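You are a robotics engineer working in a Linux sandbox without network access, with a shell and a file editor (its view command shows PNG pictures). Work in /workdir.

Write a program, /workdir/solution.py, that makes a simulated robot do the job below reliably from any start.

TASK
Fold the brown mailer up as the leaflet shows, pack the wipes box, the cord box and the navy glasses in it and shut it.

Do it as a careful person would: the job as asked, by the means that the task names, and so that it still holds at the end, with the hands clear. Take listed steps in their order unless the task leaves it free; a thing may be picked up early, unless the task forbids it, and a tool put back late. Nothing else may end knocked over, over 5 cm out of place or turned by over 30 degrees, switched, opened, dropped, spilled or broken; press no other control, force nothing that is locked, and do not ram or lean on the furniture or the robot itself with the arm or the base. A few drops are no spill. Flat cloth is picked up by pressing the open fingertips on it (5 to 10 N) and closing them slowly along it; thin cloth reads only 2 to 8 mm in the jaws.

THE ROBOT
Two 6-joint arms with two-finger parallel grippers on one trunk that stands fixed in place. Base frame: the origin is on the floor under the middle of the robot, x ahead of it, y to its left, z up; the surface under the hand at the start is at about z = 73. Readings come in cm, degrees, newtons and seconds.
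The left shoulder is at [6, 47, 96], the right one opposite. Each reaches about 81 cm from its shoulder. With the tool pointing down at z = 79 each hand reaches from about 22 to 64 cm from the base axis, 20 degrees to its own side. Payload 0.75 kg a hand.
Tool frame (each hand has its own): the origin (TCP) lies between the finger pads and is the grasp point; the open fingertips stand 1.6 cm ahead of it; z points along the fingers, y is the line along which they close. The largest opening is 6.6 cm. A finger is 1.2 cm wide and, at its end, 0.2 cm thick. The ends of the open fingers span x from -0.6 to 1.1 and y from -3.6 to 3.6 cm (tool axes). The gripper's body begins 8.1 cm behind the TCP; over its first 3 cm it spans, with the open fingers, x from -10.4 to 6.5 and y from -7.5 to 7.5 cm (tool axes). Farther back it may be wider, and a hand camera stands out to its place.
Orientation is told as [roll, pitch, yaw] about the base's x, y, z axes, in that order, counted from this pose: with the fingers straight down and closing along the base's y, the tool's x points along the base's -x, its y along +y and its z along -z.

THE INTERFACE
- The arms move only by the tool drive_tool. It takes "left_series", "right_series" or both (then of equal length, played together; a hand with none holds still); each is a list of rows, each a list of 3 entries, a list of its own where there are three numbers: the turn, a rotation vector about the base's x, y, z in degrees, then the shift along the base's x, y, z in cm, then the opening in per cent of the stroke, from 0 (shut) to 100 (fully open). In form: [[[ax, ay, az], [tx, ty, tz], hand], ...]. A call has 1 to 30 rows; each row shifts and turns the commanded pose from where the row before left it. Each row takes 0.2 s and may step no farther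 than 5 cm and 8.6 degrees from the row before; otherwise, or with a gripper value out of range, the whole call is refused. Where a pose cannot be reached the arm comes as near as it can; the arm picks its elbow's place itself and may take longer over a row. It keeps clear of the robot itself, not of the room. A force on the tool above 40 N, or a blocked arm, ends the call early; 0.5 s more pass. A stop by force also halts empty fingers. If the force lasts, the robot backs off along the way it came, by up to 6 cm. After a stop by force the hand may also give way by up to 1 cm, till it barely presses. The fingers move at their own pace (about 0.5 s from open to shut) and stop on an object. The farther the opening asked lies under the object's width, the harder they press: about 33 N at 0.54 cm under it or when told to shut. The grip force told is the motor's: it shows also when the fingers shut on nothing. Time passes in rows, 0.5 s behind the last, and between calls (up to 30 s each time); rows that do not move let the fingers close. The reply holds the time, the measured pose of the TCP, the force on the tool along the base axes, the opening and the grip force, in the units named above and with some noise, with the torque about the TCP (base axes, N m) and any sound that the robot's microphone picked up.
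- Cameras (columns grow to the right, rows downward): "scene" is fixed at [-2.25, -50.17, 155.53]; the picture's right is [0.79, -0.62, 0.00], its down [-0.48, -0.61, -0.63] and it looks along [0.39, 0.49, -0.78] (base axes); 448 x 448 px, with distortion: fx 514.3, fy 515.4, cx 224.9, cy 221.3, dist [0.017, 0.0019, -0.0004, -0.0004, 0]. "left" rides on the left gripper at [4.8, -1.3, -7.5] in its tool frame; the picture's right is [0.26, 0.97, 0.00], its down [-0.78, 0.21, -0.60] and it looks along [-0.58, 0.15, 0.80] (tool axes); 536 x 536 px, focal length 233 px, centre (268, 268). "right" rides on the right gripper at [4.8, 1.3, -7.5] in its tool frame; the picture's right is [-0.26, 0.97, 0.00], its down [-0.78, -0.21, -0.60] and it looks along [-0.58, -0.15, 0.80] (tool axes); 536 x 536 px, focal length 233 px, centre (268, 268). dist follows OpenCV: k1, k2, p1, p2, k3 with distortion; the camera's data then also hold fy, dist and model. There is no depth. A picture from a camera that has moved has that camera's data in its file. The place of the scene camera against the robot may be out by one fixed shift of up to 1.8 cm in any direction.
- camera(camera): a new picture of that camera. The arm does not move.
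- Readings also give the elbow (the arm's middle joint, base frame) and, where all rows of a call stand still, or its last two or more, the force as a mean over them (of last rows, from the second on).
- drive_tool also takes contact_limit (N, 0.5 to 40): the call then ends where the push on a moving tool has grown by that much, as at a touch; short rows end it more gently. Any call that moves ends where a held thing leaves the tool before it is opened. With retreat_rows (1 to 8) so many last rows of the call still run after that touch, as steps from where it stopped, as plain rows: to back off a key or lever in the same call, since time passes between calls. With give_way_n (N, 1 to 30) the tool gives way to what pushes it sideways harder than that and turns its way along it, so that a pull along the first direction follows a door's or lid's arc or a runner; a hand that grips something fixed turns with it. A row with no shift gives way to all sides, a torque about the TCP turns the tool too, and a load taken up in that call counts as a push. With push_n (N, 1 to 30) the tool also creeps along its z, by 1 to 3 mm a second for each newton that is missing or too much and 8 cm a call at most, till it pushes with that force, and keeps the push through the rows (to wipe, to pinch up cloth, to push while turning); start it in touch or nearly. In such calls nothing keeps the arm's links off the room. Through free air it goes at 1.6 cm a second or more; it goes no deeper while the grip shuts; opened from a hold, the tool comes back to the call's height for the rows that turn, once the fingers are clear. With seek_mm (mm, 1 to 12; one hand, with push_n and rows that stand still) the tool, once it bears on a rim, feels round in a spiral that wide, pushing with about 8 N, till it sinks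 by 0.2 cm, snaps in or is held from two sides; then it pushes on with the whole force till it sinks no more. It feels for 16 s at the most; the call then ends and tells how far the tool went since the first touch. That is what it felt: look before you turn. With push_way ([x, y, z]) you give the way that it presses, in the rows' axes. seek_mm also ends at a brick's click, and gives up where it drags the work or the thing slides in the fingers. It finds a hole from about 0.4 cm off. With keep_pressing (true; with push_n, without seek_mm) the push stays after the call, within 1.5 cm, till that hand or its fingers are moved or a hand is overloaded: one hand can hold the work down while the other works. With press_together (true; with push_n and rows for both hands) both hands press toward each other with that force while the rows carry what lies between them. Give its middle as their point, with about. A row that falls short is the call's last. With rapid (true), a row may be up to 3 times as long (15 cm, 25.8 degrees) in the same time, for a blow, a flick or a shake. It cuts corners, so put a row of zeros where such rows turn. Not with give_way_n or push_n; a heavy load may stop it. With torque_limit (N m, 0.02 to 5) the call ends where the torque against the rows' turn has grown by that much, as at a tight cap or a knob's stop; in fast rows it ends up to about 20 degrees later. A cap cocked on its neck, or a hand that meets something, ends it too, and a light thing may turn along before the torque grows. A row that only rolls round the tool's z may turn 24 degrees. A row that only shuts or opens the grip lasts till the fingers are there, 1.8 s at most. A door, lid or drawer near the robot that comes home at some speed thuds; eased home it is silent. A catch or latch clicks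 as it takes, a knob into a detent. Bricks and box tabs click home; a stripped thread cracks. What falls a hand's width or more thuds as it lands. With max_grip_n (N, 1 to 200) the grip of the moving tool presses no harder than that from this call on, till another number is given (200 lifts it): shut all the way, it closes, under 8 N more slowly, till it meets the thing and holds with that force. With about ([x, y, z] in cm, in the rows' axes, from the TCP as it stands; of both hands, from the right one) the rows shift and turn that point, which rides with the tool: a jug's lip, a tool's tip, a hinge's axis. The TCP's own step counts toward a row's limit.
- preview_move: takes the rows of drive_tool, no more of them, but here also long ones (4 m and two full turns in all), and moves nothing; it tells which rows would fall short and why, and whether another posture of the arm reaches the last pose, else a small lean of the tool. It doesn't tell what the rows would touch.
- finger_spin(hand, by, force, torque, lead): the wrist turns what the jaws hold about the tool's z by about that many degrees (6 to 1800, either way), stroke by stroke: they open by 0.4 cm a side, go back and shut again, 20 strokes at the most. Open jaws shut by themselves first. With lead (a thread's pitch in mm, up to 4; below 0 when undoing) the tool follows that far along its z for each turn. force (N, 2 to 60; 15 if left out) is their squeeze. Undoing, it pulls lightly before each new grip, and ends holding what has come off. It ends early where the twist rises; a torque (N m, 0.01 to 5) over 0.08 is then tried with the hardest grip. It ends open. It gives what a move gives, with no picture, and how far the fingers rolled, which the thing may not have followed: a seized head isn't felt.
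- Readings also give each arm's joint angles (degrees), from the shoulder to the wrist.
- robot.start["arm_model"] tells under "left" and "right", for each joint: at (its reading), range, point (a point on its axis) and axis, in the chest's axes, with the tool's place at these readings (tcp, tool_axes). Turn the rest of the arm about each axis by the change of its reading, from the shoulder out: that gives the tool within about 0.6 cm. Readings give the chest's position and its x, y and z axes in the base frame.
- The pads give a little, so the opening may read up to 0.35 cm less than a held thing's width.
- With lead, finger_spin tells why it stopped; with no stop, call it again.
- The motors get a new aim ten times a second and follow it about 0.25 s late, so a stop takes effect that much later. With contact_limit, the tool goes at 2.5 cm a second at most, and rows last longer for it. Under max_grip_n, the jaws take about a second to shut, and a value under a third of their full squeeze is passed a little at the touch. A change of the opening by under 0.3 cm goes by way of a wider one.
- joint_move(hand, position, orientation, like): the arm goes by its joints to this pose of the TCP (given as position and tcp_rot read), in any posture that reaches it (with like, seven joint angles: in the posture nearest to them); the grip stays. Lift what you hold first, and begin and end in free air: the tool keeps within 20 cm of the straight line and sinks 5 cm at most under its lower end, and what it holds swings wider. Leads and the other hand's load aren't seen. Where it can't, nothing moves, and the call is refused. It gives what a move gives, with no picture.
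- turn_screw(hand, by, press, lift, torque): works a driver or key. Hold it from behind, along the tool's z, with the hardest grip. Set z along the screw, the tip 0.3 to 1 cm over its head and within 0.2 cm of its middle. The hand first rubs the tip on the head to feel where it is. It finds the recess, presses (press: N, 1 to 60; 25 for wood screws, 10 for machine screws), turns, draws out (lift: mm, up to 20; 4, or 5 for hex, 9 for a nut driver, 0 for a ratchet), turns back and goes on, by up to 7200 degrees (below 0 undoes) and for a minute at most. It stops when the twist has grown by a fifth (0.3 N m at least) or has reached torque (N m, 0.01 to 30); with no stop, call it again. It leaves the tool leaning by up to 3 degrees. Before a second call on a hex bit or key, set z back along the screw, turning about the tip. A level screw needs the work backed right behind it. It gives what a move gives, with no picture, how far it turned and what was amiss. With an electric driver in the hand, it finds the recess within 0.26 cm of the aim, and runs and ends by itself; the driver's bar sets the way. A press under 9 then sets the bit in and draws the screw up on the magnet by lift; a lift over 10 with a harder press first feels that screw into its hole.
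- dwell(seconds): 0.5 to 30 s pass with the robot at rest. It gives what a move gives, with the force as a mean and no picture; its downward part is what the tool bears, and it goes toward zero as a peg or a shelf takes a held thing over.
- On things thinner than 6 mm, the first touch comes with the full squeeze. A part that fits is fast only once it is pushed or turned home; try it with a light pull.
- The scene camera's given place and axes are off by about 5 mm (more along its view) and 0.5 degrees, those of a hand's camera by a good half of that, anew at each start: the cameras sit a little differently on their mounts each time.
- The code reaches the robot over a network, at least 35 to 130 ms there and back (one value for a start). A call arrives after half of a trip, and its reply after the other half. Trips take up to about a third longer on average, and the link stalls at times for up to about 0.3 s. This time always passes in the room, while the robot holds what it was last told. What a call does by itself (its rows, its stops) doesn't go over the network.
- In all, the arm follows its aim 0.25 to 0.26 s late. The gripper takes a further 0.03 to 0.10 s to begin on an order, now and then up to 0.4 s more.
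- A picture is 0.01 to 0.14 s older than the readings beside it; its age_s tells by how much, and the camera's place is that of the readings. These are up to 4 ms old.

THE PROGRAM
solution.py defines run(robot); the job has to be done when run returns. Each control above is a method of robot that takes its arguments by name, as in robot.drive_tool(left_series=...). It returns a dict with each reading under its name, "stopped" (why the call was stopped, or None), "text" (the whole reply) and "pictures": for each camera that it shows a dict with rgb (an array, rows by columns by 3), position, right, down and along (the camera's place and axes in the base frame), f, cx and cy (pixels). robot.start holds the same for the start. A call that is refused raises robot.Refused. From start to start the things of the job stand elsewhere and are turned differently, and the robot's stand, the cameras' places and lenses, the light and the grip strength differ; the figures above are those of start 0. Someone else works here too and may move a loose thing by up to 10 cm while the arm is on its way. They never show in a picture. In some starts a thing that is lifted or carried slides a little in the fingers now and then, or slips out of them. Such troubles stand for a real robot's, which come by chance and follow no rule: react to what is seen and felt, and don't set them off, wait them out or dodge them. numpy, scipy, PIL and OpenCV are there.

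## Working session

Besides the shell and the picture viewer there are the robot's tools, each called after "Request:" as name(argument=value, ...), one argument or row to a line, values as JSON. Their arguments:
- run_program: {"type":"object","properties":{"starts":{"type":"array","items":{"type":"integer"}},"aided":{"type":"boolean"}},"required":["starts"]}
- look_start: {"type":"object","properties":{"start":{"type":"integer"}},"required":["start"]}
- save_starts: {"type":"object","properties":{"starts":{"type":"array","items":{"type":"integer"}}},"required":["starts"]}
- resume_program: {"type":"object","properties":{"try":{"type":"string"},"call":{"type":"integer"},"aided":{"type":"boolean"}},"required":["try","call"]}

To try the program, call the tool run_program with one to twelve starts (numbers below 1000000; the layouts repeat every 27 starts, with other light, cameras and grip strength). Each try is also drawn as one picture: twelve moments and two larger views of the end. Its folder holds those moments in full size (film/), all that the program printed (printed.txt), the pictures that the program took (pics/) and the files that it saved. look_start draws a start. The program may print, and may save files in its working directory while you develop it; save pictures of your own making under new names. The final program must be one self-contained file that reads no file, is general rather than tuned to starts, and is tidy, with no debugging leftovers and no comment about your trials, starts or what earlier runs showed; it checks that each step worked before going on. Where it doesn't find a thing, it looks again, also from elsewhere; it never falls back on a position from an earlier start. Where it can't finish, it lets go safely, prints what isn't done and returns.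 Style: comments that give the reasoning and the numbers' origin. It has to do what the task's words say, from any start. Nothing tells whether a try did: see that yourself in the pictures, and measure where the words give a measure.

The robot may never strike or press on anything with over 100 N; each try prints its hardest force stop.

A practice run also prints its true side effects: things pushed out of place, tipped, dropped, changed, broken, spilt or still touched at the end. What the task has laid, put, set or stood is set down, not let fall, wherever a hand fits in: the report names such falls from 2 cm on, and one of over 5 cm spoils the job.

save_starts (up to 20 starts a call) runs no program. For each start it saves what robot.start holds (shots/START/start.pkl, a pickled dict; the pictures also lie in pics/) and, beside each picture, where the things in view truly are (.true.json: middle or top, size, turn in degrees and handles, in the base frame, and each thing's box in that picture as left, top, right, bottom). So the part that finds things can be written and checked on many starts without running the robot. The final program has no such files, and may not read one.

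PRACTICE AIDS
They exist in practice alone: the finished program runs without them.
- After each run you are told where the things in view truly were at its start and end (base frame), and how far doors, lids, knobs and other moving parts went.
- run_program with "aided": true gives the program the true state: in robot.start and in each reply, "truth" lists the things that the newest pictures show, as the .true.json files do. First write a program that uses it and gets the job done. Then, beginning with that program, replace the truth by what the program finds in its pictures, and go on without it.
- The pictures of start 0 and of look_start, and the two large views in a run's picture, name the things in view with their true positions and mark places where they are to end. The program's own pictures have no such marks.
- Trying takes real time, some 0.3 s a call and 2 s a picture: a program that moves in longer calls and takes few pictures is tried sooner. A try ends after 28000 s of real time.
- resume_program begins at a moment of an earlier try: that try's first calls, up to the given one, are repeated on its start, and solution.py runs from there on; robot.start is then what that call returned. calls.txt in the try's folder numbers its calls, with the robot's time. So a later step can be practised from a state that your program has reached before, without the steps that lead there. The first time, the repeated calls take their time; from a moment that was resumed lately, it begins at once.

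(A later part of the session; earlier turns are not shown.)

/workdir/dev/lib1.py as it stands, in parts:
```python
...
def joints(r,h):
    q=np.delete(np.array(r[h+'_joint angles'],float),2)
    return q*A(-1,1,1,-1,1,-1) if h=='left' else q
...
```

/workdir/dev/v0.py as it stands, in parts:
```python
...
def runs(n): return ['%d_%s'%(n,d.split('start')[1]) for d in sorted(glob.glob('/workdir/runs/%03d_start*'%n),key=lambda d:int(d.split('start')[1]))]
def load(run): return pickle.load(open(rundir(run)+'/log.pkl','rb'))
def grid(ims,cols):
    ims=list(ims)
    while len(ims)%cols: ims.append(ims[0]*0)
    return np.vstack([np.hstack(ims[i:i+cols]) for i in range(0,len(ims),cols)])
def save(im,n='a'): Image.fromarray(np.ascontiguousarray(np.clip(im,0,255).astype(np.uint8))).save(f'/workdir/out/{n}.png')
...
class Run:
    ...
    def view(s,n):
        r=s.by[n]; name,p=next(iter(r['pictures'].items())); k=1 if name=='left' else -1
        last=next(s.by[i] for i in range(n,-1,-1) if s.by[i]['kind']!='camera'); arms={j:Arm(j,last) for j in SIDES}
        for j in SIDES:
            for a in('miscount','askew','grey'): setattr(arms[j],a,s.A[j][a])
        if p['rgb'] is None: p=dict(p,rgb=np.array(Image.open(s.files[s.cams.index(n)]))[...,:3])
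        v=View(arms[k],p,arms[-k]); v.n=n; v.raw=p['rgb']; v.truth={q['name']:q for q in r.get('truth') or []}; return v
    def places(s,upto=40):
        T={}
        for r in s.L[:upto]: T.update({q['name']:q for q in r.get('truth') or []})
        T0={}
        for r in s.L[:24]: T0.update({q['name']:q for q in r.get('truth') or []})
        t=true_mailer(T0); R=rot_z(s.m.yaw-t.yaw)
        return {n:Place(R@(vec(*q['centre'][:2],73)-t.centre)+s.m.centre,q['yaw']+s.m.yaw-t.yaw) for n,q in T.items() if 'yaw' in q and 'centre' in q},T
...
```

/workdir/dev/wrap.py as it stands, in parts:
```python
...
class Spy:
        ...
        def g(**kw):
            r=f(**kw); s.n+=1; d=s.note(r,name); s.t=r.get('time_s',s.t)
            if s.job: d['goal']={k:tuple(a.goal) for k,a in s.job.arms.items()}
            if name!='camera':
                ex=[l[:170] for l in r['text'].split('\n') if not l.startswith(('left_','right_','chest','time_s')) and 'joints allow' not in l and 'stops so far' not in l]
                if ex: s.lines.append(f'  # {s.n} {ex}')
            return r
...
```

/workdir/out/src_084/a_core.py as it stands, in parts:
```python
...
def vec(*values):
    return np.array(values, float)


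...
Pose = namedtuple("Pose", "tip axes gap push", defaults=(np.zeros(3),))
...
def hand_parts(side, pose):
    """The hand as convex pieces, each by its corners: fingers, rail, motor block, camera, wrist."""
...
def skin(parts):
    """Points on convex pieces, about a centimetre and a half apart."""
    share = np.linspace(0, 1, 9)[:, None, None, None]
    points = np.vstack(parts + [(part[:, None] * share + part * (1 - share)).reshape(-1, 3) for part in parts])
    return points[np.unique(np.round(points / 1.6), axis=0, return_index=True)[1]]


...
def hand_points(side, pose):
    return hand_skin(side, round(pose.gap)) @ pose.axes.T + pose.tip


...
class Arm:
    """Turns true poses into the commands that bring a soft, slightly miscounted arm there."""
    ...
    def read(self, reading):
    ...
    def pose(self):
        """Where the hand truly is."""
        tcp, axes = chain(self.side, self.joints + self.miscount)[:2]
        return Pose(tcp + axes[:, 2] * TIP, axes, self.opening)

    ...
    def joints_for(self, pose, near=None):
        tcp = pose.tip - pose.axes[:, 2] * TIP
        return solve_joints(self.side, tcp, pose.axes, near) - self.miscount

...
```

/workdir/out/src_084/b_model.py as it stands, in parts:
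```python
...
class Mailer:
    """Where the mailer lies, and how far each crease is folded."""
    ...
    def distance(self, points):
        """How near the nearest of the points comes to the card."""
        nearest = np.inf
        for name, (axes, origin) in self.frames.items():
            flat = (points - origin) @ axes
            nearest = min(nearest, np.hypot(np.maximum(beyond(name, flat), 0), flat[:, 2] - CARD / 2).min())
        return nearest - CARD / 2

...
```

```bash
cd /workdir && cat src/d_3pack.py
```

```text
# ---------------------------------------------------------------- packing

GRIP = 8        # newtons: ample for 40 g, and gentle on the glasses and the cartons
SEARCH = [(54, -22), (54, -37), (34, -38), (34, -23), (54, 20), (50, 33), (34, 24), (60, 8), (60, -8), (44, -52)]
OPEN_TRAY = {**dict.fromkeys(PANELS, 90), "base": 0, "lid": -19, "tuck": 0, ("wing", LEFT): 0, ("wing", RIGHT): 0}
Grip = namedtuple("Grip", "side point axes")


def gripping(grip, place, gap=0.0):
    """The hand's pose for a grip on a thing at a place."""
    return Pose(place.foot + rot_z(place.yaw) @ grip.point, rot_z(place.yaw) @ grip.axes, gap)


def at_height(pose, height):
    return shifted(pose, (TABLE + height - pose.tip[2]) * Z)


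class Packer(Folder):
    def __init__(self, robot):
        super().__init__(robot)
        self.ground = None
        self.places = {}    # where each thing that is still to be packed was last seen
        self.source = None  # the pose in which the last thing was gripped

    def withdraw(self):
        """Before letting go, put back what a hand still carries."""
        for side, arm in self.arms.items():
            if side in self.rig.loads and arm.opening > 1:
                way = self.route(side, at_height(arm.goal, 9.5), at_height(self.source, 9.5))
                self.rig.move({side: [*way, self.source]}, pace=1.5)
        super().withdraw()

    def nearer_hand(self, point):
        return LEFT if point[1] > self.mailer.centre[1] else RIGHT

    def overlook(self, point):
        """A picture of the table round a point: from above, or aslant where the hand cannot get over it."""
        side = self.nearer_hand(point)
        for aside in range(0, 30, 4):
            y = point[1] + side * aside
            farthest = shoulder(side)[0] + np.sqrt(54 ** 2 - min(abs(y - shoulder(side)[1]), 47) ** 2)
            pose = Pose(vec(np.clip(point[0], 30, farthest), y, TABLE + 17), aim(90 * side, 90), STROKE)
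            if aside or point[0] > farthest + 8:
                pose = watching(side, vec(np.clip(point[0] - 8, 24, farthest - 3), y + 5 * side, TABLE + 25), vec(*point[:2], TABLE))
            sight = np.linspace(pose.tip, vec(*point[:2], TABLE), 12)[:-4]
            if min(self.clearance(side, pose), self.mailer.distance(sight), self.arms[side].slack(pose)) > 2.5:
                break
        self.travel({side: pose})
        return self.view(side)

    def find(self, thing):
        """Look for a thing where it lay last, then wherever a part of it shows, then all over the table."""
        points, followed = ([self.places[thing].foot] if thing in self.places else []) + SEARCH, []
        while points:
            whole, place = spot_thing(self.overlook(points.pop(0)), thing)
            if whole:
                self.places[thing] = place
                DEV_THING(thing, place)
                return place
            if place and len(followed) < 8 and all(np.linalg.norm(place.foot - foot) > 3 for foot in followed):
                followed.append(place.foot)
                points.insert(0, place.foot)
        raise Trouble(f"the {thing.name} was not found")

    def ease(self, grip, place, mailer):
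        """How much room the joints and the hand have in a grip on a thing at a place; under 0.7 is too little."""
        pose, arm = gripping(grip, place, STROKE), self.arms[grip.side]
        room = min(arm.slack(pose), arm.slack(shifted(pose, 9 * Z))) / 2
        if room < 0.7:
            return room
        hand = np.vstack([hand_points(grip.side, shifted(pose, up * Z)) for up in (0, 7)])
        return min(room, mailer.distance(hand), deck_distance(hand), 3)

    def best_grip(self, thing, place, mailer):
        """How to take a thing beside the mailer, if it can be: a box across its width, the glasses across one rim."""
        if thing is GLASSES:
            holds, points = [aim(0, 90, 0), aim(0, 90, 180)], [vec(-3.2, 0, 0.9), vec(3.2, 0, 0.9)]
        else:
            holds, points = [aim(heading, 70, roll) for heading in (0, 180) for roll in (0, 180)], [vec(0, 0, 0.55)]

        def merit(grip):
            pose = gripping(grip, place, STROKE)
            # The leaflet stands behind the work, from x = 59 on, and leans back by half its height.
            ahead = ((hand_points(grip.side, pose) - TABLE * Z) @ vec(1, 0, -0.5)).max() - 57
            return (self.ease(grip, place, mailer) - abs(self.arms[grip.side].joints_for(pose)[5]) / 200
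                    + grip.side * place.foot[1] / 20 - max(ahead, 0) / 3)

        grips = itertools.starmap(Grip, itertools.product(SIDES, points, holds))
        return max((grip for grip in grips if self.ease(grip, place, mailer) > 0.7), key=merit, default=None)

    def pick(self, thing, place, grip, height, attempt):
        """Grip a thing, with two last looks on the way down, and lift it off the table."""
        side = grip.side
        self.travel({side: shifted(gripping(grip, place, STROKE), 7 * Z)}, 0, 0.3)
        for last in (False, True):
            whole, seen = spot_thing(self.view(side), thing)
            rep(f'hover {whole} {seen and (seen.foot - place.foot)[:2]}')
            there = seen and np.linalg.norm(seen.foot - place.foot) < 2.5
            if not there and (whole or attempt % 2 == 0):
                self.places[thing] = seen or place
                raise Trouble(f"the {thing.name} is no longer where it was")
            if whole and (not last or np.linalg.norm(seen.foot - place.foot) > 0.5):
                place = Place(seen.foot, place.yaw + wrap(seen.yaw - place.yaw, 180))
            DEV_THING(thing, place)
            pose = gripping(grip, place, STROKE)
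            self.place({side: at_height(pose, thing.size[2] + 1.2)}, within=0.2)
        self.place({side: pose}, pace=1.0, within=0.25)
        self.go({side: pose._replace(gap=0.0)}, rest=5, max_grip_n=GRIP)
        rep('grip', side)
        if abs(self.arms[side].opening - thing.size[1] + 0.2) > 0.6:
            raise Trouble(f"the {thing.name} was missed")
        load = skin([corners_of(thing, place)])
        self.rig.loads[side] = (load - pose.tip) @ pose.axes
        # An end that lies under the robot's deck is drawn out first.
        self.source = shifted(pose._replace(gap=0.0), max(0.0, DECK + 1.5 - load[:, 0].min()) * X)
        self.go({side: [shifted(self.arms[side].goal, Z), shifted(self.source, Z), shifted(self.source, height * Z)]}, pace=1.5)

    def put(self, side, pose):
        """Lower what the hand holds till it rests, and open the fingers a little."""
        self.go({side: [shifted(pose, Z), pose._replace(push=-2 * Z)]}, pace=0.8)
        rep('set', side)
        self.rig.loads.clear()
        self.go({side: pose._replace(gap=self.arms[side].opening + 1.0)}, rest=2, max_grip_n=200)

    def on_top(self, thing, start, place):
        """The hand that slides a box from a start, and its pose with the box at a place. It leans as the reach demands."""
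        side = self.nearer_hand(start.foot)
        reach = start.foot - shoulder(side)
        axes = aim(atan2(reach[1], reach[0]), np.interp(np.hypot(*reach[:2]), (52, 70, 76), (70, 50, 36)))
        return side, Pose(place.foot + thing.size[2] * Z - axes @ lowest_spot(axes, 0), axes, 2.4)

    def free_place(self, thing, places, barred, tray, care=1.0):
        """The nearest place outside the barred cells where a thing has room, and can be gripped beside the tray.

        The margins shrink with `care`, from 1 down to 0.
        """
        def claim(other):
            """A thing that is out of reach needs a lane toward the robot as well."""
            corners = corners_of(other, places[other], care)
            return corners if self.best_grip(other, places[other], tray) else np.vstack([corners, corners - 8 * care * X])

        ground, place = self.ground, places[thing]
        grip = self.best_grip(thing, place, self.mailer)
        others = ground.cover([claim(other) for other in places if other is not thing])
        taken = ground.clutter | grown(~ground.table, 2) | others | ground.cover(self.mailer.corners())
        # What can be gripped is carried over the blank and the other things; anything else has to slide.
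        in_way = (ground.clutter if grip else taken) & ~ground.cover([corners_of(thing, place, 0.5)])
        options = []
        for spin in range(-60, 61, 15) if grip else [0]:
            feet = ground.room_for(corners_of(thing, Place(0, place.yaw + spin), 0.5 + 0.7 * care), taken | barred)
            options += [(np.linalg.norm(foot - place.foot) + abs(spin) / 15, Place(foot, place.yaw + spin)) for foot in feet]
        for _, new in sorted(options, key=lambda option: option[0])[:600]:
            hold = grip or self.best_grip(thing, new, tray)
            way = np.vstack([corners_of(thing, place), corners_of(thing, new)])
            if (hold and self.ease(hold, new, tray) > 1 + 1.5 * care and not (ground.cover([way]) & in_way).any()
                    and (grip or self.mailer.distance(hand_points(*self.on_top(thing, place, new))) > 1)):
                return new
        return None

    def move_aside(self, thing, barred, tray, attempt):
        """Take a thing to the nearest free place. A box that is too far off to grip slides under the fingertips."""
        place = self.find(thing)
        grip = self.best_grip(thing, place, self.mailer)
        new = self.free_place(thing, self.places, barred, tray, 1 - attempt / (TRIES - 1))
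        if not new:
            raise Trouble(f"there is no room for the {thing.name}")
        rep(f'aside {new}')
        if grip:
            self.pick(thing, place, grip, 3.5, attempt)
            self.go({grip.side: shifted(gripping(grip, new), 3.5 * Z)}, pace=1.5)
            self.put(grip.side, gripping(grip, new))
        else:
            (side, first), (_, last) = (self.on_top(thing, place, there) for there in (place, new))
            load, pull = -(8 + 2 * attempt) * Z, 3 * unit(new.foot - place.foot)
            self.travel({side: shifted(first, Z)}, 4, 0.3)
            self.go({side: [first, first._replace(push=load)]}, pace=0.7)
            rep('on top', side)
            self.go({side: last._replace(push=load + pull)}, pace=0.7)
            rep('slid', side)
            self.go({side: [last._replace(push=load), shifted(last, 2 * Z)]}, pace=0.7, free=True)
        self.places[thing] = new
        self.find(thing)

    def work_area(self, y, hand):
        """The cells which the blank and the low parts of the hands pass over, for folding at that y."""
        def patch(x, us, vs):
            return np.array([(x + u, y + v) for u in us for v in vs])

        stages = [self.mailer.toward(NEAR, y, share).corners() for share in np.linspace(0, 1, 4)]
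        swept = [np.vstack(panel) for panel in zip(*stages)] + [patch(NEAR, (0, FAR - NEAR + 5.5), (-SIDE_END, SIDE_END))]
        # Fingers get under the side strips' ends, and a camera passes low beside the tuck flap.
        return grown(self.ground.cover(swept), 1) | self.ground.cover(
            [patch(FAR, (-4.5, 2), (-27.3, 27.3)), patch(NEAR, (18.5, 24), (0, 20 * hand))])

    def make_room(self, views):
        """Choose how far to the left to fold and which hand lifts the lid, and move aside what is to be packed
        if it lies there."""
        def in_way(thing, area):
            return (self.ground.cover([corners_of(thing, self.places[thing])]) & area).sum() > 2

        def tray(plan):
            return Mailer(FAR, plan[0], 0, OPEN_TRAY)

        def cost(plan):
            area = self.work_area(*plan)
            under = self.ground.cover([np.array([(FAR + u, plan[0] + v) for u in (-4, 2) for v in (-25, 25)])])
            return (abs(plan[0] - plan[1]) / 8 + sum(in_way(thing, area) for thing in THINGS)
                    + (area & grown(self.ground.clutter, 2)).sum() / 30 + (under & ~self.ground.table).sum() / 8)

        def can_clear(plan):
            places, area = dict(self.places), self.work_area(*plan)
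            for thing in THINGS:
                if in_way(thing, area):
                    places[thing] = self.free_place(thing, places, area, tray(plan))
                    if not places[thing]:
                        return False
            return True

        def needs_fetching(thing):
            return (not self.best_grip(thing, self.places[thing], tray(plan))
                    and self.free_place(thing, self.places, area, tray(plan)))

        views = views + [self.overlook(point) for point in SEARCH[:6]]
        for thing in THINGS:
            sightings = (spot_thing(view, thing) for view in views[::-1])
            self.places[thing] = next((place for whole, place in sightings if whole), None) or self.find(thing)
        self.ground = Ground(views, self.mailer, self.places)
        # Both arms can do all steps while the mailer is within 7 cm of the middle.
        plans = sorted(((y * hand, hand) for y in range(-2, 8) for hand in SIDES), key=cost)
        plan = next((plan for plan in plans if can_clear(plan)), plans[0])
        area = self.work_area(*plan)
        rep(f'spot {plan} cost {cost(plan):.1f}')
        for thing in THINGS:
            self.until(lambda _: not in_way(thing, area), self.move_aside, thing, area, tray(plan))
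        # What would be out of reach later is easier to fetch now, while the lid is not in the way.
        for thing in filter(needs_fetching, THINGS):
            self.until(lambda _: not (in_way(thing, area) or needs_fetching(thing)), self.move_aside, thing, area, tray(plan))
        return plan

    def berth(self, thing):
        return Place(self.mailer.centre + self.mailer.axes @ thing.berth, self.mailer.yaw + 90 * (thing is GLASSES))

    def laying(self, thing, grip):
        """The hand's pose that lays a thing in its berth. Leaning the hand toward the robot keeps it off the lid."""
        foot, yaw = self.berth(thing)
        if thing is not GLASSES:
            return gripping(grip, Place(foot, yaw + (0 if grip.axes[0, 2] > 0 else 180)))
        pose = max((gripping(grip, Place(foot + 0.3 * Z, yaw + flip)) for flip in (0, 180)), key=self.arms[grip.side].slack)
        return pose._replace(axes=turn(-8 * self.mailer.axes[:, 1]) @ pose.axes)

    def carry_in(self, thing, grip):
        side, arm = grip.side, self.arms[grip.side]
        self.travel({side: shifted(at_height(self.laying(thing, grip), 9.5), -self.mailer.axes[:, 0])})
        self.glance()
        goal = self.laying(thing, grip)
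        self.place({side: at_height(goal, 8.5)})
        self.put(side, goal)
        over = shifted(at_height(arm.goal, 9.5), -2 * self.mailer.axes[:, 0])
        self.go({side: [at_height(arm.goal, 8.5), over, over._replace(gap=STROKE)]}, pace=1.5, rest=2, free=True)

    def is_berthed(self, thing, place):
        """Whether a thing leaves room for the next, and for the tuck flap that comes down aslant behind the front wall."""
        berth = self.berth(thing)
        along, across, _ = abs((place.foot - berth.foot) @ self.mailer.axes)
        front = ((corners_of(thing, place) - self.mailer.centre) @ self.mailer.axes @ (1, 0, -0.25)).min()
        rep(f'berth {along:.1f} {across:.1f} {wrap(place.yaw - berth.yaw, 180):.0f} front {front:.1f}')
        return along < 1.5 and across < 1.2 and abs(wrap(place.yaw - berth.yaw, 180)) < 12 and front > -4.8

    def lay_again(self, side, thing, place):
        """Grip a thing in the tray anew and lay it in its berth. False if the fingers do not fit beside it."""
        def taking(goal):
            return Pose(place.foot + spin @ (goal.tip - berth.foot), spin @ goal.axes, min(thing.size[1] + 1.6, STROKE))

        berth = self.berth(thing)
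        spin = rot_z(wrap(place.yaw - berth.yaw, 180))
        grips = ([Grip(side, vec(x, 0, 0.9), aim(0, 90)) for x in (-3.2, 3.2)] if thing is GLASSES else
                 [Grip(side, vec(x, 0, 0.9), aim(0, 80, 180)) for x in np.linspace(-2, 2, 9)])
        # The fingers are wedges, and fit between the walls only near the middle.
        goal = min((self.laying(thing, grip) for grip in grips),
                   key=lambda pose: np.linalg.norm((pose.tip + taking(pose).tip) / 2 - self.mailer.centre))
        start = taking(goal)
        tips = start.tip + np.outer((-0.5, 0.5), start.gap * start.axes[:, 1])
        if self.arms[side].slack(start) < 2 or (abs((tips - self.mailer.centre) @ self.mailer.axes)[:, :2] > (4.0, 7.4)).any():
            return False
        self.travel({side: at_height(start, 8.5)}, 0, 0.2)
        self.go({side: start}, pace=0.8)
        self.go({side: start._replace(gap=0.0)}, rest=5, max_grip_n=GRIP)
        rep('regrip', side)
        self.go({side: shifted(self.arms[side].goal, Z)})
        self.put(side, goal)
        self.go({side: at_height(self.arms[side].goal, 8.5)}, pace=1.5, free=True)
        return True

    def straighten(self, side, thing):
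        """Check how a thing lies in the tray, and bring it to its berth if it has slid in the fingers or dropped."""
        for attempt in range(TRIES + 1):
            _, place = spot_thing(self.view(side), thing, thing.berth[2])
            DEV_THING(thing, place) if place else None
            if attempt == TRIES or (place and self.is_berthed(thing, place)):
                return
            if attempt and not (place and self.lay_again(side, thing, place)):
                return
            # With the camera on the lid's side, the whole bottom shows.
            self.travel({side: self.mailer.pose(side, (-2, 1, 11.5), aim(0, 72, 180), STROKE)})
            self.glance()

    def shows_inside(self, thing, views):
        return any(lies_inside(view, thing, self.mailer) for view in views if view.place[2] > TABLE + 16)

    def pack(self, thing, attempt):
        side = self.nearer_hand(self.places[thing].foot)
        # After a slip the thing may have dropped into the tray.
        if not (attempt and self.shows_inside(thing, self.look())):
            place = self.find(thing)
            grip = self.best_grip(thing, place, self.mailer)
            if not grip:
                for other in self.places:
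                    self.find(other)
                self.move_aside(thing, False, self.mailer, attempt)
                return
            self.pick(thing, place, grip, 7, attempt)
            self.carry_in(thing, grip)
            side = grip.side
        self.straighten(side, thing)
        if self.shows_inside(thing, [self.view(side), *self.look()]):
            del self.places[thing]
```

```bash
cd /workdir && cat dev/jb.py; python3 - <<'E'
exec(open('dev/v0.py').read())
R=Run('84_64')
for n in (400,402,434,437,438,439,440):
    r=R.by[n]; a=Arm(-1,r); a.miscount=R.A[-1]['miscount']; g=Pose(*r['goal'][-1])
    M=Mailer(*[l for l in R.looks if l['n']<=n][-1]['true'])
    p=a.pose()
    print(n,a.joints.round(),p.tip.round(1),g.tip.round(1),a.force.round(),[round(M.distance(skin([q])),1) for q in hand_parts(-1,p)], hand_points(-1,p)[np.argmax(hand_points(-1,p)@vec(1,0,-.5))].round(1))
print(p.axes)
print({k:v for k,v in R.places(700)[1]['leaflet'].items()})
save(grid([R.view(n).raw for n in (401,435)],2))
E
```

```text
# offline job from a saved state
import sys
ARGV=sys.argv; sys.argv=['x','0']
exec(open('/workdir/dev/v0.py').read())
_s,_t=spot_thing,track
src=open('/workdir/dev/dry2.py').read(); exec(src[:src.index('job=Job(None)')])
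sys.argv=ARGV
def job_at(R,n):
    global job
    A,M,T,F,G,P,O=pickle.loads(zlib.decompress(R.S[n])); j=job=Job(None)
    for k in A: j.arms[k].miscount=A[k]['miscount']; j.arms[k].goal=Pose(*A[k]['goal'])
    j.mailer=j.seen=Mailer(*M); j.__dict__.update(O); j.places={t:Place(*P[t.name]) for t in THINGS if t.name in P}
    if G: j.ground=Ground.__new__(Ground); j.ground.__dict__.update(G)
    return j
def map_of(j,extra=None):
    g=j.ground; im=np.zeros(g.table.shape+(3,)); im[g.table]=150
    if extra is not None: im[extra]+=(0,50,50)
    im[g.clutter]=(255,0,255); im[g.cover(j.mailer.corners())]=(160,110,60)
    for t,p in j.places.items(): im[g.cover([corners_of(t,p)])]={WIPES:(0,200,0),CORD:(220,0,0),GLASSES:(0,0,220)}[t]
    return cv2.resize(im[::-1,::-1],None,fx=2,fy=2,interpolation=0)
400 [32. 64. 32. 15. 92. 55.] [ 50.6 -14.   80.5] [ 50.4 -14.   80.6] [-4. -3. -0.] [np.float64(5.2), np.float64(7.9), np.float64(6.9), np.float64(11.5), np.float64(5.1), np.float64(9.3)] [ 63.9 -18.2  86.7]
402 [32. 66. 30. 15. 89. 53.] [ 51.5 -12.8  79.2] [ 50.6 -13.6  75.8] [-13.  -8.   4.] [np.float64(5.4), np.float64(7.3), np.float64(6.2), np.float64(11.4), np.float64(3.8), np.float64(8.7)] [ 64.6 -16.7  85.9]
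434 [  33.   67.   35.   15.   87. -128.] [ 49.9 -13.5  75.7] [ 50.  -13.4  75.8] [-2. -1. -0.] [np.float64(7.7), np.float64(5.2), np.float64(5.1), np.float64(2.1), np.float64(11.4), np.float64(6.7)] [ 58.2 -17.5  81.5]
437 [  33.   66.   37.   15.   86. -128.] [ 49.9 -13.4  76.3] [ 50.  -13.4  75.8] [-2. -2. -0.] [np.float64(7.5), np.float64(4.9), np.float64(4.8), np.float64(2.6), np.float64(11.1), np.float64(7.0)] [ 58.1 -17.5  82.2]
438 [  33.   67.   34.   15.   87. -128.] [ 50.2 -13.2  76.2] [ 50.  -13.4  75.8] [-5. -3.  1.] [np.float64(7.5), np.float64(5.2), np.float64(5.0), np.float64(2.6), np.float64(11.3), np.float64(7.1)] [ 58.4 -17.3  82.1]
439 [  33.   68.   36.   15.   83. -128.] [ 50.2 -13.2  74.5] [ 50.  -13.4  73.6] [-2. -1.  1.] [np.float64(7.7), np.float64(5.6), np.float64(5.4), np.float64(1.1), np.float64(11.5), np.float64(6.1)] [ 58.3 -17.4  80.5]
440 [  33.   68.   36.   15.   84. -128.] [ 50.4 -13.2  74.8] [ 50.  -13.4  73.6] [-10.  -6.   4.] [np.float64(7.7), np.float64(5.6), np.float64(5.4), np.float64(1.4), np.float64(11.6), np.float64(6.3)] [ 58.5 -17.4  80.9]
[[ 0.87 -0.41 -0.29]
 [-0.38 -0.91  0.15]
 [-0.33 -0.02 -0.94]]Traceback (most recent call last):
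  File "<stdin>", line 9, in <module>
KeyError: 'leaflet'
```

```bash
cd /workdir && python3 - <<'E'
exec(open('dev/v0.py').read())
R=Run('84_64')
print(R.A[-1]['miscount'])
for n in (400,402,434,436,437,438,439,440,494,495,496):
    r=R.by[n]; a=Arm(-1,r); a.miscount=R.A[-1]['miscount']; g=Pose(*r['goal'][-1])
    print(n,a.joints.round(1),a.joints_for(g).round(1),a.force,r['right_ft_torque'],[l for l in r['text'].split('\n') if not l.startswith(('left_','right_','chest','time'))])
save(grid([R.view(n).raw for n in (401,435)],2))
import glob
mx=[]
for run in runs(84)+runs(83):
    L=load(run)
    for nm in('left','right'):
        q=[r[nm+'_joint angles'][1] for r in L if nm+'_joint angles' in r]
        mx.append((max(q),run,nm[0]))
print(sorted(mx)[::-1][:10])
E
```

```text
[-1.45 -0.2   0.21  1.55  3.62  1.02]
400 [31.5 63.8 32.5 15.4 91.6 55.1] [31.7 62.5 34.9 15.  90.2 54.7] [-4.2 -2.6 -0.3] [-0.03, -0.03, -0.03] ["right joints allow a turn about the tool's z of: [120.0, -230.0]"]
402 [32.2 66.3 29.5 14.9 89.  52.7] [32.1 69.  31.  14.6 88.2 52.4] [-12.7  -8.3   4.5] [-0.01, 0.06, -0.03] ["right joints allow a turn about the tool's z of: [120.0, -220.0]"]
434 [  32.5   67.4   34.6   14.7   86.5 -127.8] [  32.5   67.    35.1   14.7   86.1 -127.7] [-2.  -1.4 -0.2] [0.03, -0.02, 0.03] ["right joints allow a turn about the tool's z of: [300.0, -40.0]"]
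436 [  32.6   67.5   34.5   14.8   85.9 -127.6] [  32.5   67.    35.1   14.7   86.1 -127.7] [ 5.2  3.7 -1.2] [0.02, 0.05, 0.03] ["right joints allow a turn about the tool's z of: [300.0, -40.0]"]
437 [  32.6   65.8   36.6   14.6   85.7 -127.7] [  32.5   67.    35.1   14.7   86.1 -127.7] [-2.2 -1.9 -0.4] [0.0, -0.04, -0.03] ["right joints allow a turn about the tool's z of: [300.0, -40.0]"]
438 [  32.5   67.2   33.9   14.8   86.5 -127.8] [  32.5   67.    35.1   14.7   86.1 -127.7] [-4.7 -3.1  1. ] [-0.04, -0.05, 0.03] ["right joints allow a turn about the tool's z of: [300.0, -40.0]"]
439 [  32.6   67.8   35.9   14.9   83.4 -128.2] [  32.5   69.3   34.7   14.7   84.2 -128.3] [-1.5 -1.   1.1] [-0.01, 0.05, -0.06] ["right joints allow a turn about the tool's z of: [300.0, -40.0]"]
440 [  32.6   67.6   35.6   14.6   83.7 -128.3] [  32.5   69.3   34.7   14.7   84.2 -128.3] [-9.9 -6.1  4.1] [0.04, -0.03, -0.02] ["right joints allow a turn about the tool's z of: [300.0, -40.0]"]
494 [31.7 62.3 49.8 15.1 76.4 50.4] [31.5 61.9 49.9 15.2 76.5 50.4] [ 2.4  3.5 -1.1] [0.06, -0.01, 0.0] ["right joints allow a turn about the tool's z of: [120.0, -220.0]"]
495 [31.3 62.1 50.  15.  76.6 50.4] [31.5 61.9 49.9 15.2 76.5 50.4] [ 4.   2.7 -1.7] [-0.02, 0.02, -0.02] ["right joints allow a turn about the tool's z of: [120.0, -220.0]"]
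496 [31.4 61.6 50.3 15.5 76.2 50.2] [31.5 61.9 49.9 15.2 76.5 50.4] [ 0.61  0.33 -0.59] [0.03, -0.03, 0.01] ["right joints allow a turn about the tool's z of: [120.0, -220.0]"]
[(67.8, '84_64', 'r'), (65.8, '84_65', 'l'), (65.4, '83_51', 'r'), (65.1, '83_50', 'r'), (64.8, '83_54', 'l'), (64.0, '83_36', 'r'), (63.5, '83_49', 'r'), (62.8, '83_54', 'r'), (62.4, '84_63', 'r'), (60.7, '83_57', 'l')]
```

View /workdir/out/a.png

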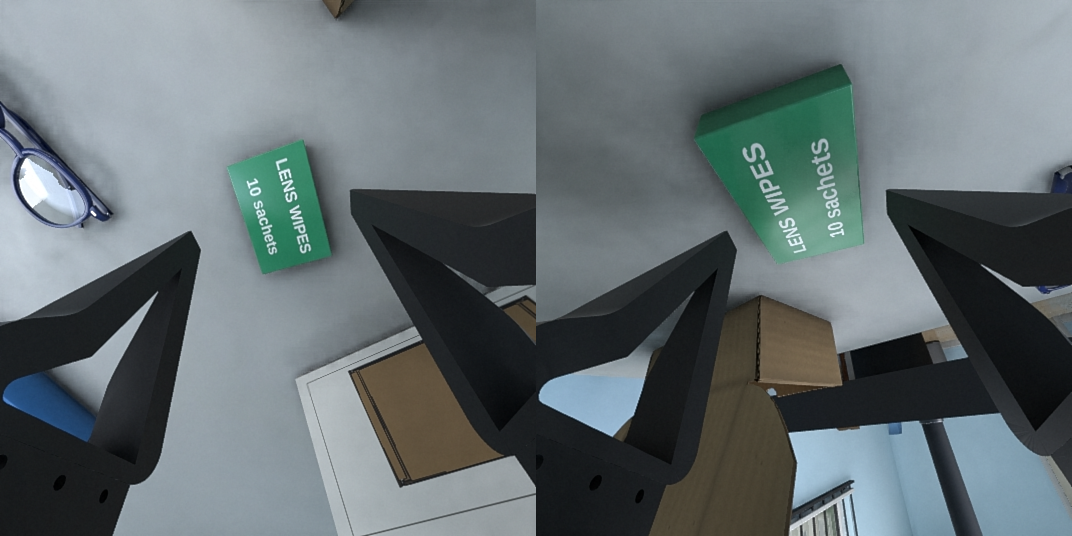

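```bash
cd /workdir && cat src/c_1view.py src/c_2track.py
```

```text
# ---------------------------------------------------------------- pictures
# Only the hands' cameras are used: an arm often hides the table from the scene camera.

Edges = namedtuple("Edges", "points pixels normals")


def mount(side):
    """The given place and axes (right, down, along) of a hand's camera in its tool frame."""
    return vec(4.82, -1.28 * side, -7.46), rot_z(-90 - 14.83 * side) @ rot_x(36.64) @ rot_z(180)


def sample(image, pixels):
    """The image at fractional pixels; zero outside it."""
    flat = pixels.reshape(-1, pixels.shape[-2], 2).astype(np.float32)
    return cv2.remap(image, flat, None, cv2.INTER_LINEAR).reshape(pixels.shape[:-1] + image.shape[2:])


def paint(image, pixels, value=1):
    """Fill the convex hull of the pixels."""
    corners = cv2.convexHull(np.round(np.clip(pixels, -4000, 4000) * 8).astype(np.int32))
    cv2.fillConvexPoly(image, corners, value, shift=3)


def disc(radius):
    return cv2.getStructuringElement(cv2.MORPH_ELLIPSE, (2 * radius + 1,) * 2)


def grown(mask, radius):
    return cv2.dilate(mask.astype(np.uint8), disc(radius)) > 0


def lattice(xs, ys, z):
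    return np.stack([*np.meshgrid(xs, ys, indexing="ij"), np.full((len(xs), len(ys)), z)], -1)


class View:
    """A picture from a hand's camera, and where that camera truly stood."""

    def __init__(self, arm, picture, other):
        self.arm, self.focal, self.middle = arm, picture["f"], vec(picture["cx"], picture["cy"]) - 0.5
        place, axes = mount(arm.side)
        tool = np.column_stack([picture[name] for name in ("right", "down", "along")]) @ axes.T
        self.joints = solve_joints(arm.side, picture["position"] - tool @ place, tool, arm.joints)
        self.settle(arm.miscount, arm.askew)
        self.rgb = cv2.GaussianBlur(picture["rgb"].astype(np.float32), (0, 0), 0.7)
        self.brown = self.rgb[..., 0] - self.rgb[..., 2]
        joints = chain(other.side, other.joints + other.miscount)[2]
        cube = np.array(list(itertools.product((-3.0, 3.0), repeat=3)))
        limbs = [np.vstack([a + cube, b + cube]) for a, b in (joints[1:3], joints[2:4])]
        hidden = np.zeros(self.brown.shape, np.uint8)
        for part in (*hand_parts(arm.side, arm.pose())[:2], *hand_parts(other.side, other.pose()), *limbs):
            self.paint(hidden, part)
        hidden[[0, -1]] = hidden[:, [0, -1]] = 1
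        self.clear = (~grown(hidden, 6)).astype(np.float32)

    def settle(self, miscount, askew):
        tcp, tool = chain(self.arm.side, self.joints + miscount)[:2]
        place, axes = mount(self.arm.side)
        self.place, self.axes = tcp + tool @ (place + askew[3:]), tool @ turn(askew[:3]) @ axes

    def project(self, points):
        seen = (points - self.place) @ self.axes
        return self.middle + self.focal * seen[..., :2] / np.maximum(seen[..., 2:], 0.01)

    def paint(self, image, corners, value=1):
        """Draw a convex body, without the part that lies behind the lens."""
        depth = (corners - self.place) @ self.axes[:, 2] - 1.0
        if depth.max() <= 0:
            return
        if depth.min() < 0:
            a, b = np.nonzero((depth[:, None] > 0) & (depth <= 0))
            cuts = corners[a] + (corners[b] - corners[a]) * (depth[a] / (depth[a] - depth[b]))[:, None]
            corners = np.vstack([corners[depth > 0], cuts])
        scale = len(image) / len(self.brown)
        paint(image, (self.project(corners) + 0.5) * scale - 0.5, value)

    def colours(self):
        """Logarithms of red, green and blue against those of the bare table."""
        return np.log((self.rgb + 4) / (self.arm.grey + 4)).astype(np.float32)

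    def card(self):
        """From 1 where the picture shows card to -1 where it does not; 0 where an arm hides it."""
        red, _, blue = np.moveaxis(self.colours(), -1, 0)
        # Card is 0.45 to 0.7 redder than the table on this scale, in light and in shade.
        return np.clip(np.minimum(red - blue - 0.25, 1.1 - red + blue) / 0.1, -1, 1) * self.clear

    def likeness(self, thing):
        """From 0 to 1, how much each pixel has the thing's colour and not that of the tray, the tin or the card."""
        red, green, blue = np.moveaxis(self.colours(), -1, 0)
        tests = {WIPES: (green - red - 0.15, green - blue),
                 CORD: (red - green - 0.33, 0.3 - abs(green - blue)),
                 GLASSES: (blue - green - 0.15, 0.35 - abs(green - red), -red - 0.2)}[thing]
        return np.clip(np.min(tests, 0) / 0.12, 0, 1) * self.clear

    def edges(self, points, along, outward, reach):
        """Near each point of an outline, the pixel where the brown ends, and how sharply it does."""
        pixels = self.project(points)
        tangents = self.project(points + 0.1 * along) - pixels
        tangents /= np.linalg.norm(tangents, axis=1)[:, None] + 1e-9
        normals = tangents[:, ::-1] * (-1, 1)
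        normals *= np.sign(((self.project(points + 0.1 * outward) - pixels) * normals).sum(1))[:, None]
        steps = np.arange(-reach - 1, reach + 1.01, 0.25)
        lines = pixels[:, None] + normals[:, None] * steps[:, None]
        profile = np.mean([sample(self.brown, lines + k * tangents[:, None]) for k in (-1.5, 0, 1.5)], 0)
        fall = profile[:, :-8] - profile[:, 8:]
        found = pixels + normals * steps[4:-4][fall.argmax(1)][:, None]
        return found, normals, fall.max(1) * sample(self.clear, found) * sample(self.clear, pixels)


def rim(spacing=0.6):
    """Points along the panels' outlines: the panel's number, the point and its outward normal, whether it lies on
    the crease that the panel hangs by, and whether the table lies beside it on the flat blank."""
    rows = []
    for number, panel in enumerate(PANELS.values()):
        for a, b in zip(panel.outline, np.roll(panel.outline, -1, 0)):
            count = int(np.linalg.norm(b - a) / spacing)
            rows += [(number, *(a + (b - a) * (k + 0.5) / count), 0, *unit(b - a)[::-1] * (1, -1), 0) for k in range(count)]
    rows = np.array(rows)
    panels, points, normals = rows[:, 0].astype(int), rows[:, 1:4], rows[:, 4:]
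    bare = np.min([beyond(name, points + normals * out) for name in PANELS for out in (0.3, 0.8)], 0) > 0.2
    joined = np.array([beyond(name, points + normals * 0.05) < 0 for name in PANELS])
    keep = joined.argmax(0) <= panels
    return (column[keep] for column in (panels, points, normals, joined.any(0), bare))


RIM_PANEL, RIM_POINT, RIM_NORMAL, RIM_CREASE, RIM_BARE = rim()


def spot_blank(view):
    """Where the flat blank fits best on the table as one picture shows it, and how much of it is seen."""
    cell, half = 0.8, 38
    xs, ys = np.arange(-15, 85, cell), np.arange(-60, 60, cell)
    seen = sample(view.card(), view.project(lattice(xs, ys, TABLE + CARD)))
    shape = np.zeros((2 * half + 1,) * 2, np.uint8)
    for panel in PANELS.values():
        paint(shape, panel.outline[:, ::-1] / cell + half)
    # Only a band on either side of the outline counts, for the floor is brown as well.
    stencil = (grown(shape == 0, 4) & (shape > 0)).astype(np.float32) - (grown(shape, 4) & (shape == 0))
    stencil += 0.3 * shape
    best = []
    for yaw in range(-90, 90, 3):
        turned = cv2.warpAffine(stencil, cv2.getRotationMatrix2D((half, half), yaw, 1), stencil.shape)
        _, score, _, (column, row) = cv2.minMaxLoc(cv2.matchTemplate(seen, turned, cv2.TM_CCORR))
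        best.append((score / abs(stencil).sum(), xs[row + half], ys[column + half], yaw))
    score, *place = max(best)
    return Mailer(*place), score


def trace_blank(view):
    """Match the flat blank's outline in a picture whose own place is in doubt."""
    mailer, score = spot_blank(view)
    if score < 0.15:
        return None
    flat, outward = RIM_POINT[RIM_BARE] + CARD * Z, RIM_NORMAL[RIM_BARE]

    def placed(error):
        axes = turn(error[:3])
        return axes @ mailer.axes, view.place + axes @ (mailer.centre - view.place) + error[3:]

    def misses(error):
        axes, origin = placed(error)
        return np.r_[((view.project(flat[good] @ axes.T + origin) - pixels[good]) * normals[good]).sum(1), 0.1 * error]

    error = np.zeros(6)
    for reach in (16, 12, 8, 5, 3, 3):
        axes, origin = placed(error)
        pixels, normals, fall = view.edges(flat @ axes.T + origin, np.cross(outward, Z) @ axes.T, outward @ axes.T, reach)
        good = fall > 6
        if good.sum() < 50:
            return None
        error = least_squares(misses, error, loss="cauchy", f_scale=reach / 5).x
    if np.median(abs(misses(error))) > 0.6:
        return None
    return mailer, Edges(flat[good], pixels[good], normals[good])


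def table_grey(views):
    """The colour of the bare table to one camera: the commonest that is about neutral."""
    points = lattice(np.arange(28, 66), np.arange(-36, 30), TABLE)
    rgb = np.vstack([sample(view.rgb * view.clear[..., None], view.project(points)).reshape(-1, 3) for view in views])
    rgb = rgb[rgb.min(1) > 50]
    warmth = np.log(rgb[:, 0] / rgb[:, 2])
    return np.median(rgb[abs(warmth - np.percentile(warmth, 20)) < 0.12], 0)


def calibrate(views):
    """Find the arms' miscounts, the cameras' seats and the flat blank's place from pictures of it."""
    def errors(unknown, arm):
        return np.split(unknown[3:].reshape(len(arms), -1)[arms.index(arm)], 2)

    def misses(unknown):
        mailer, found = Mailer(*unknown[:3]), []
        for view, (_, edges) in traces.items():
            view.settle(*errors(unknown, view.arm))
            found.append(((view.project(edges.points @ mailer.axes.T + mailer.centre) - edges.pixels) * edges.normals).sum(1))
        return found

    arms = list(dict.fromkeys(view.arm for view in views))
    for arm in arms:
        arm.grey = table_grey([view for view in views if view.arm is arm])
    # How far each is to be expected off: six joints, the camera's turn and place.
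    doubt = np.tile(np.r_[1, 1, 1, 3, 2, 2.5, [0.25] * 3, [0.2] * 3], len(arms))
    traces = {}
    # With a large miscount, the slanting views only match once the others have roughly told it.
    for _ in range(2):
        traces.update({view: trace for view in views if (trace := trace_blank(view))})
        if not traces:
            return None
        unknown = np.r_[np.median([(*mailer.centre[:2], mailer.yaw) for mailer, _ in traces.values()], 0), 0 * doubt]
        for scale in (5.0, 0.6):
            unknown = least_squares(lambda x: np.concatenate([*misses(x), np.tile(x[3:] / doubt * 0.2, 25)]),
                                    unknown, loss="cauchy", f_scale=scale).x
        for view in views:
            view.settle(*errors(unknown, view.arm))
    agreeing = [view.arm for view, miss in zip(traces, misses(unknown)) if np.median(abs(miss)) < 0.9]
    DEV(locals())
    if any(agreeing.count(arm) < 5 for arm in arms):
        return None
    for arm in arms:
        arm.miscount, arm.askew = errors(unknown, arm)
        arm.resume()
    return Mailer(*unknown[:3])


# ---------------------------------------------------------------- following the mailer
# Its state is x, y, yaw and the angle of each panel. The model is drawn into the pictures, and the state
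# is sought at which it covers the brown and its edges lie on those of the picture.

SLOT = {name: 3 + number for number, name in enumerate(PANELS)}
# Each panel's edges as lines, filled up to eight.
BORDERS = np.array([np.resize(np.c_[borders(name)[0], -borders(name)[1]], (8, 3)) for name in PANELS])
TURNS = np.arange(0, 180, 15)


def state_of(mailer):
    return vec(*mailer.centre[:2], mailer.yaw, *(mailer.angles[name] for name in PANELS))


def mailer_at(state):
    return Mailer(*state[:3], dict(zip(PANELS, state[3:])))


class Shape:
    """The mailer's corners and edges in one state."""

    def __init__(self, state):
        mailer = mailer_at(state)
        self.corners = mailer.corners()
        self.axes, self.origins = map(np.array, zip(*mailer.frames.values()))
        axes = self.axes[RIM_PANEL]
        self.points = np.einsum("nij,nj->ni", axes, RIM_POINT + CARD / 2 * Z) + self.origins[RIM_PANEL]
        self.outward, self.up = np.einsum("nij,nj->ni", axes, RIM_NORMAL), axes[:, :, 2]
        self.along = np.cross(self.up, self.outward)
        self.marked = ~RIM_CREASE | (abs(state[3 + RIM_PANEL]) > 30)


class Sight:
    """What one picture tells about the mailer."""

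    def __init__(self, view, mailer):
        self.view = view
        red, green, blue = np.moveaxis(view.colours(), -1, 0)
        self.tones = np.dstack([green, 2 * (red - blue)])
        # The floor and the leaflet's drawings are brown too, so brown counts for less off the table.
        rays = np.dstack([(np.indices(red.shape)[::-1].transpose(1, 2, 0) - view.middle) / view.focal, np.ones(red.shape)]) @ view.axes.T
        x, y, _ = np.moveaxis(view.place + rays * (view.place[2] - TABLE) / np.maximum(-rays[..., 2:], 0.01), -1, 0)
        card = np.minimum(view.card(), np.where((x > 25) & (x < 62) & (abs(y) < 38), 1.0, 0.3))
        things = np.uint8(sum(view.likeness(thing) for thing in THINGS) > 0.5)
        card *= 1 - cv2.morphologyEx(cv2.medianBlur(things, 3), cv2.MORPH_CLOSE, disc(12))
        self.card = cv2.resize(card.astype(np.float32), None, fx=0.5, fy=0.5, interpolation=cv2.INTER_AREA)
        self.pixel = 2 * (mailer.distance(view.place[None]) + 3) / view.focal
        # For each direction, from -1 to 1, whether an edge runs that way within a few pixels.
        smooth = cv2.GaussianBlur(self.tones, (0, 0), 0.9)
        dx, dy = (cv2.Sobel(smooth, -1, *order) / 8 for order in ((1, 0), (0, 1)))
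        xx, xy, yy = (cv2.GaussianBlur(product.sum(2), (0, 0), 1.5) for product in (dx * dx, dx * dy, dy * dy))
        across = [np.sqrt(abs(float(cos(a) ** 2) * xx + float(sin(2 * a)) * xy + float(sin(a) ** 2) * yy)) for a in TURNS]
        self.edges = np.array([
            cv2.GaussianBlur(cv2.dilate(np.clip((across[k] - 1.5 * across[k - 6]) / 0.012 - 1, -1, 1), disc(1)), (0, 0), 1.5)
            * view.clear for k in range(len(TURNS))])

    def outline(self, shape):
        """The numbers of the edge points that can be seen, their pixels, and their normals in the picture."""
        view = self.view
        pixels = view.project(shape.points)
        chosen = np.nonzero(shape.marked & (sample(view.clear, pixels) > 0.99))[0]
        eye = np.einsum("pi,pij->pj", view.place - shape.origins, shape.axes)[:, None]
        rays = (shape.points[chosen] - view.place) @ shape.axes
        share = (CARD / 2 - eye[..., 2]) / (rays[..., 2] + 1e-9)
        hits = eye + rays * share[..., None]
        hits[..., 2] = 1
        inside = (BORDERS @ hits.transpose(0, 2, 1)).max(1) < 0.1
        chosen = chosen[~(inside & (share > 0) & (share < 0.995)).any(0)]
        tangents = view.project(shape.points[chosen] + 0.1 * shape.along[chosen]) - pixels[chosen]
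        normals = tangents[:, ::-1] * (-1, 1) / (np.linalg.norm(tangents, axis=1, keepdims=True) + 1e-9)
        outward = view.project(shape.points[chosen] + 0.1 * shape.outward[chosen]) - pixels[chosen]
        return chosen, pixels[chosen], normals * np.sign((outward * normals).sum(1, keepdims=True))

    def cover(self, shape):
        mask = np.zeros(self.card.shape, np.uint8)
        for corners in shape.corners:
            self.view.paint(mask, corners)
        return mask

    def matches(self, shape):
        """For each edge point in view, from -1 to 1, whether the picture has an edge there."""
        _, pixels, normals = self.outline(shape)
        columns, rows = np.round(pixels).astype(int).T
        return self.edges[np.round(atan2(normals[:, 1], normals[:, 0]) / 15).astype(int) % len(TURNS), rows, columns]

    def overlap(self, shape):
        """The square centimetres of brown under the model, and of other colours."""
        under = self.card[self.cover(shape) > 0]
        return vec((under > 0).sum(), (under < 0).sum()) * self.pixel ** 2

    def score(self, shape):
        """The area of brown under the model less that of other colours, plus the length of matching edge."""
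        return (self.card * self.cover(shape)).sum() * self.pixel ** 2 + 0.5 * self.matches(shape).sum()

    def linearised(self, shape, nudged, offsets):
        """For each edge point in view: how strong an edge the picture has at some offsets across it (in cm), and how
        it moves that way with each value of the state and with a turn or shift of the camera."""
        view = self.view
        chosen, pixels, normals = self.outline(shape)
        rays = shape.points[chosen] - view.place
        across = np.cross(rays, shape.along[chosen])
        across /= np.linalg.norm(across, axis=1, keepdims=True)
        across *= np.sign((across * shape.outward[chosen]).sum(1, keepdims=True))
        # The outline lies beyond the middle of the card by as much of its thickness as shows.
        edge = shape.points[chosen] + across * abs((across * shape.up[chosen]).sum(1, keepdims=True)) * CARD / 2
        lines = edge[:, None] + across[:, None] * offsets[:, None]
        step = normals[:, None] * 1.2
        change = np.mean([sample(self.tones, spots + step) - sample(self.tones, spots - step) for spots in (
            view.project(lines + along * shape.along[chosen][:, None]) for along in (-0.2, 0, 0.2))], 0) if len(chosen) else lines[..., :2]
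        strength = np.clip(abs(change[..., 0]) - 0.04, 0, 0.25) + 2 * np.clip(-change[..., 1] - 0.08, 0, 0.6)
        if len(chosen):
            strength = strength * sample(view.clear, view.project(lines))
        moves = np.column_stack([((other.points - shape.points)[chosen] * across).sum(1) for other in nudged])
        return strength, moves, np.c_[np.cross(rays, across) * np.radians(0.25), across * 0.08]


def refine(sights, state, guess, doubt):
    """Draw the model's edges to the picture's, from 0.5 cm off at first and ever more closely."""
    offsets, size = np.arange(-1.2, 1.21, 0.04), len(state)
    for widths in ((0.4, 0.35, 0.3, 0.25), (0.25, 0.2, 0.17, 0.14, 0.12, 0.1, 0.1)):
        shape, nudged = Shape(state), [Shape(state + 0.01 * step) for step in np.diag(doubt)]
        strength, moves, cameras = zip(*(sight.linearised(shape, nudged, offsets) for sight in sights))
        strength, moves = np.vstack(strength), np.c_[100 * np.vstack(moves), block_diag(*cameras)]
        change = np.zeros(moves.shape[1])
        off = np.r_[(state - guess) / doubt, change[size:]]
        for width in widths:
            pull = strength * np.exp(-0.5 * ((offsets - (moves @ change)[:, None]) / width) ** 2)
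            total = pull.sum(1) + 1e-9
            # Neighbouring points err together, so each counts as if it were 0.3 cm in doubt.
            weighted = moves.T * (total / (total + 0.6) / (0.3 + width) ** 2)
            prior = 1 / (1 + (off + change) ** 2 / 4)
            change = np.linalg.solve(weighted @ moves + np.diag(prior), weighted @ (pull @ offsets / total) - prior * off)
        state = state + change[:size] * doubt
    return state


def track(views, expected, before):
    """The mailer as the pictures show it, or None. A step should have taken it from `before` to `expected`."""
    def score(state):
        shape = Shape(state)
        surprise = np.minimum(*(np.log1p(((state - centre) / doubt) ** 2) + extra for centre, extra in ((guess, 0), (old, 1))))
        sunk = max(0.0, TABLE - 0.2 - shape.points[:, 2].min())
        return sum(sight.score(shape) for sight in sights) - 2 * surprise.sum() - 30 * sunk

    def scan(state, ways):
        for way in ways:
            state = max((state + step for step in way), key=score)
        return state

    def steps(sizes, shares):
        way = np.zeros(len(guess))
        way[list(shares)] = list(shares.values())
        return np.outer([0, *sizes, *np.negative(sizes)], way)

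    def folds(name, sizes):
        """Turn a panel with all that hangs on it, and so that what hangs on it keeps its direction."""
        onward = [child for child, panel in PANELS.items() if panel.parent == name and (panel.out == PANELS[name].out).all()]
        return [steps(sizes, {SLOT[name]: 1}), *(steps(sizes, {SLOT[name]: 1, SLOT[child]: -1.3}) for child in onward)]

    def settle(state):
        state = refine(sights, scan(state, 2 * shifts + tipping + wide + shifts), guess, doubt)
        for _ in range(4):
            better = scan(state, shifts + others)
            if score(better) < score(state) + 3:
                break
            state = refine(sights, better, guess, doubt)
        return state

    def agreement(state):
        """The share of the model that is brown in the pictures, times the share of its edges that they show."""
        shape = Shape(state)
        brown, other = sum(sight.overlap(shape) for sight in sights)
        return brown / (brown + other + 1) * np.mean(np.concatenate([[0], *(sight.matches(shape) for sight in sights)]) > 0)

    sights = [Sight(view, expected) for view in views]
    guess, old = state_of(expected), state_of(before)
    worked = [name for name in PANELS if abs(guess - old)[SLOT[name]] > 1]
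    # Creases that are still flat hardly move, nor do those of a rolled side wall.
    locked = [(name, side) for side in SIDES for name in ("outer", "top", "inner", "front ear", "back ear")
              if before.angles["outer", side] > 84]
    doubt = vec(1, 1, 3, *(0.5 if name in locked else 8 if name in worked else 4 if abs(expected.angles[name]) > 4 else 1.5
                           for name in PANELS))
    shifts = [steps((0.3, 0.7, 1.2, 2, 3.5, 6, 10), {slot: doubt[slot]}) for slot in range(3)]
    shifts.append(steps((0.5, 1, 2, 4), {1: -0.5, 2: 3}))    # a turn about the middle of the whole blank
    tipping = [steps((3, 6, 9, 12), {SLOT["base"]: 1})] * int(8 < expected.angles["back"] < 55)
    wide = [way for name in worked if name not in locked for way in folds(name, (4, 8, 13, 19, 26, 34, 43, 53, 65, 80))]
    others = [way for name in list(PANELS)[1:] for way in folds(name, (7, 15, 25, 38, 55))]
    state = settle(max(guess, old, key=score))
    if agreement(state) < 0.7:
        # It may have been moved: try places all round.
        moved = (np.r_[guess[:3] + shift, guess[3:]]
                 for shift in itertools.product(range(-12, 13, 3), range(-12, 13, 3), range(-45, 46, 15)))
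        state = max([state, *(settle(scan(start, 2 * shifts)) for start in sorted(moved, key=score)[-3:])], key=score)
    fit = agreement(state)
    DEV_TRACK(locals())
    return mailer_at(state).folded({"base": 0.0}) if fit > 0.5 else None
```

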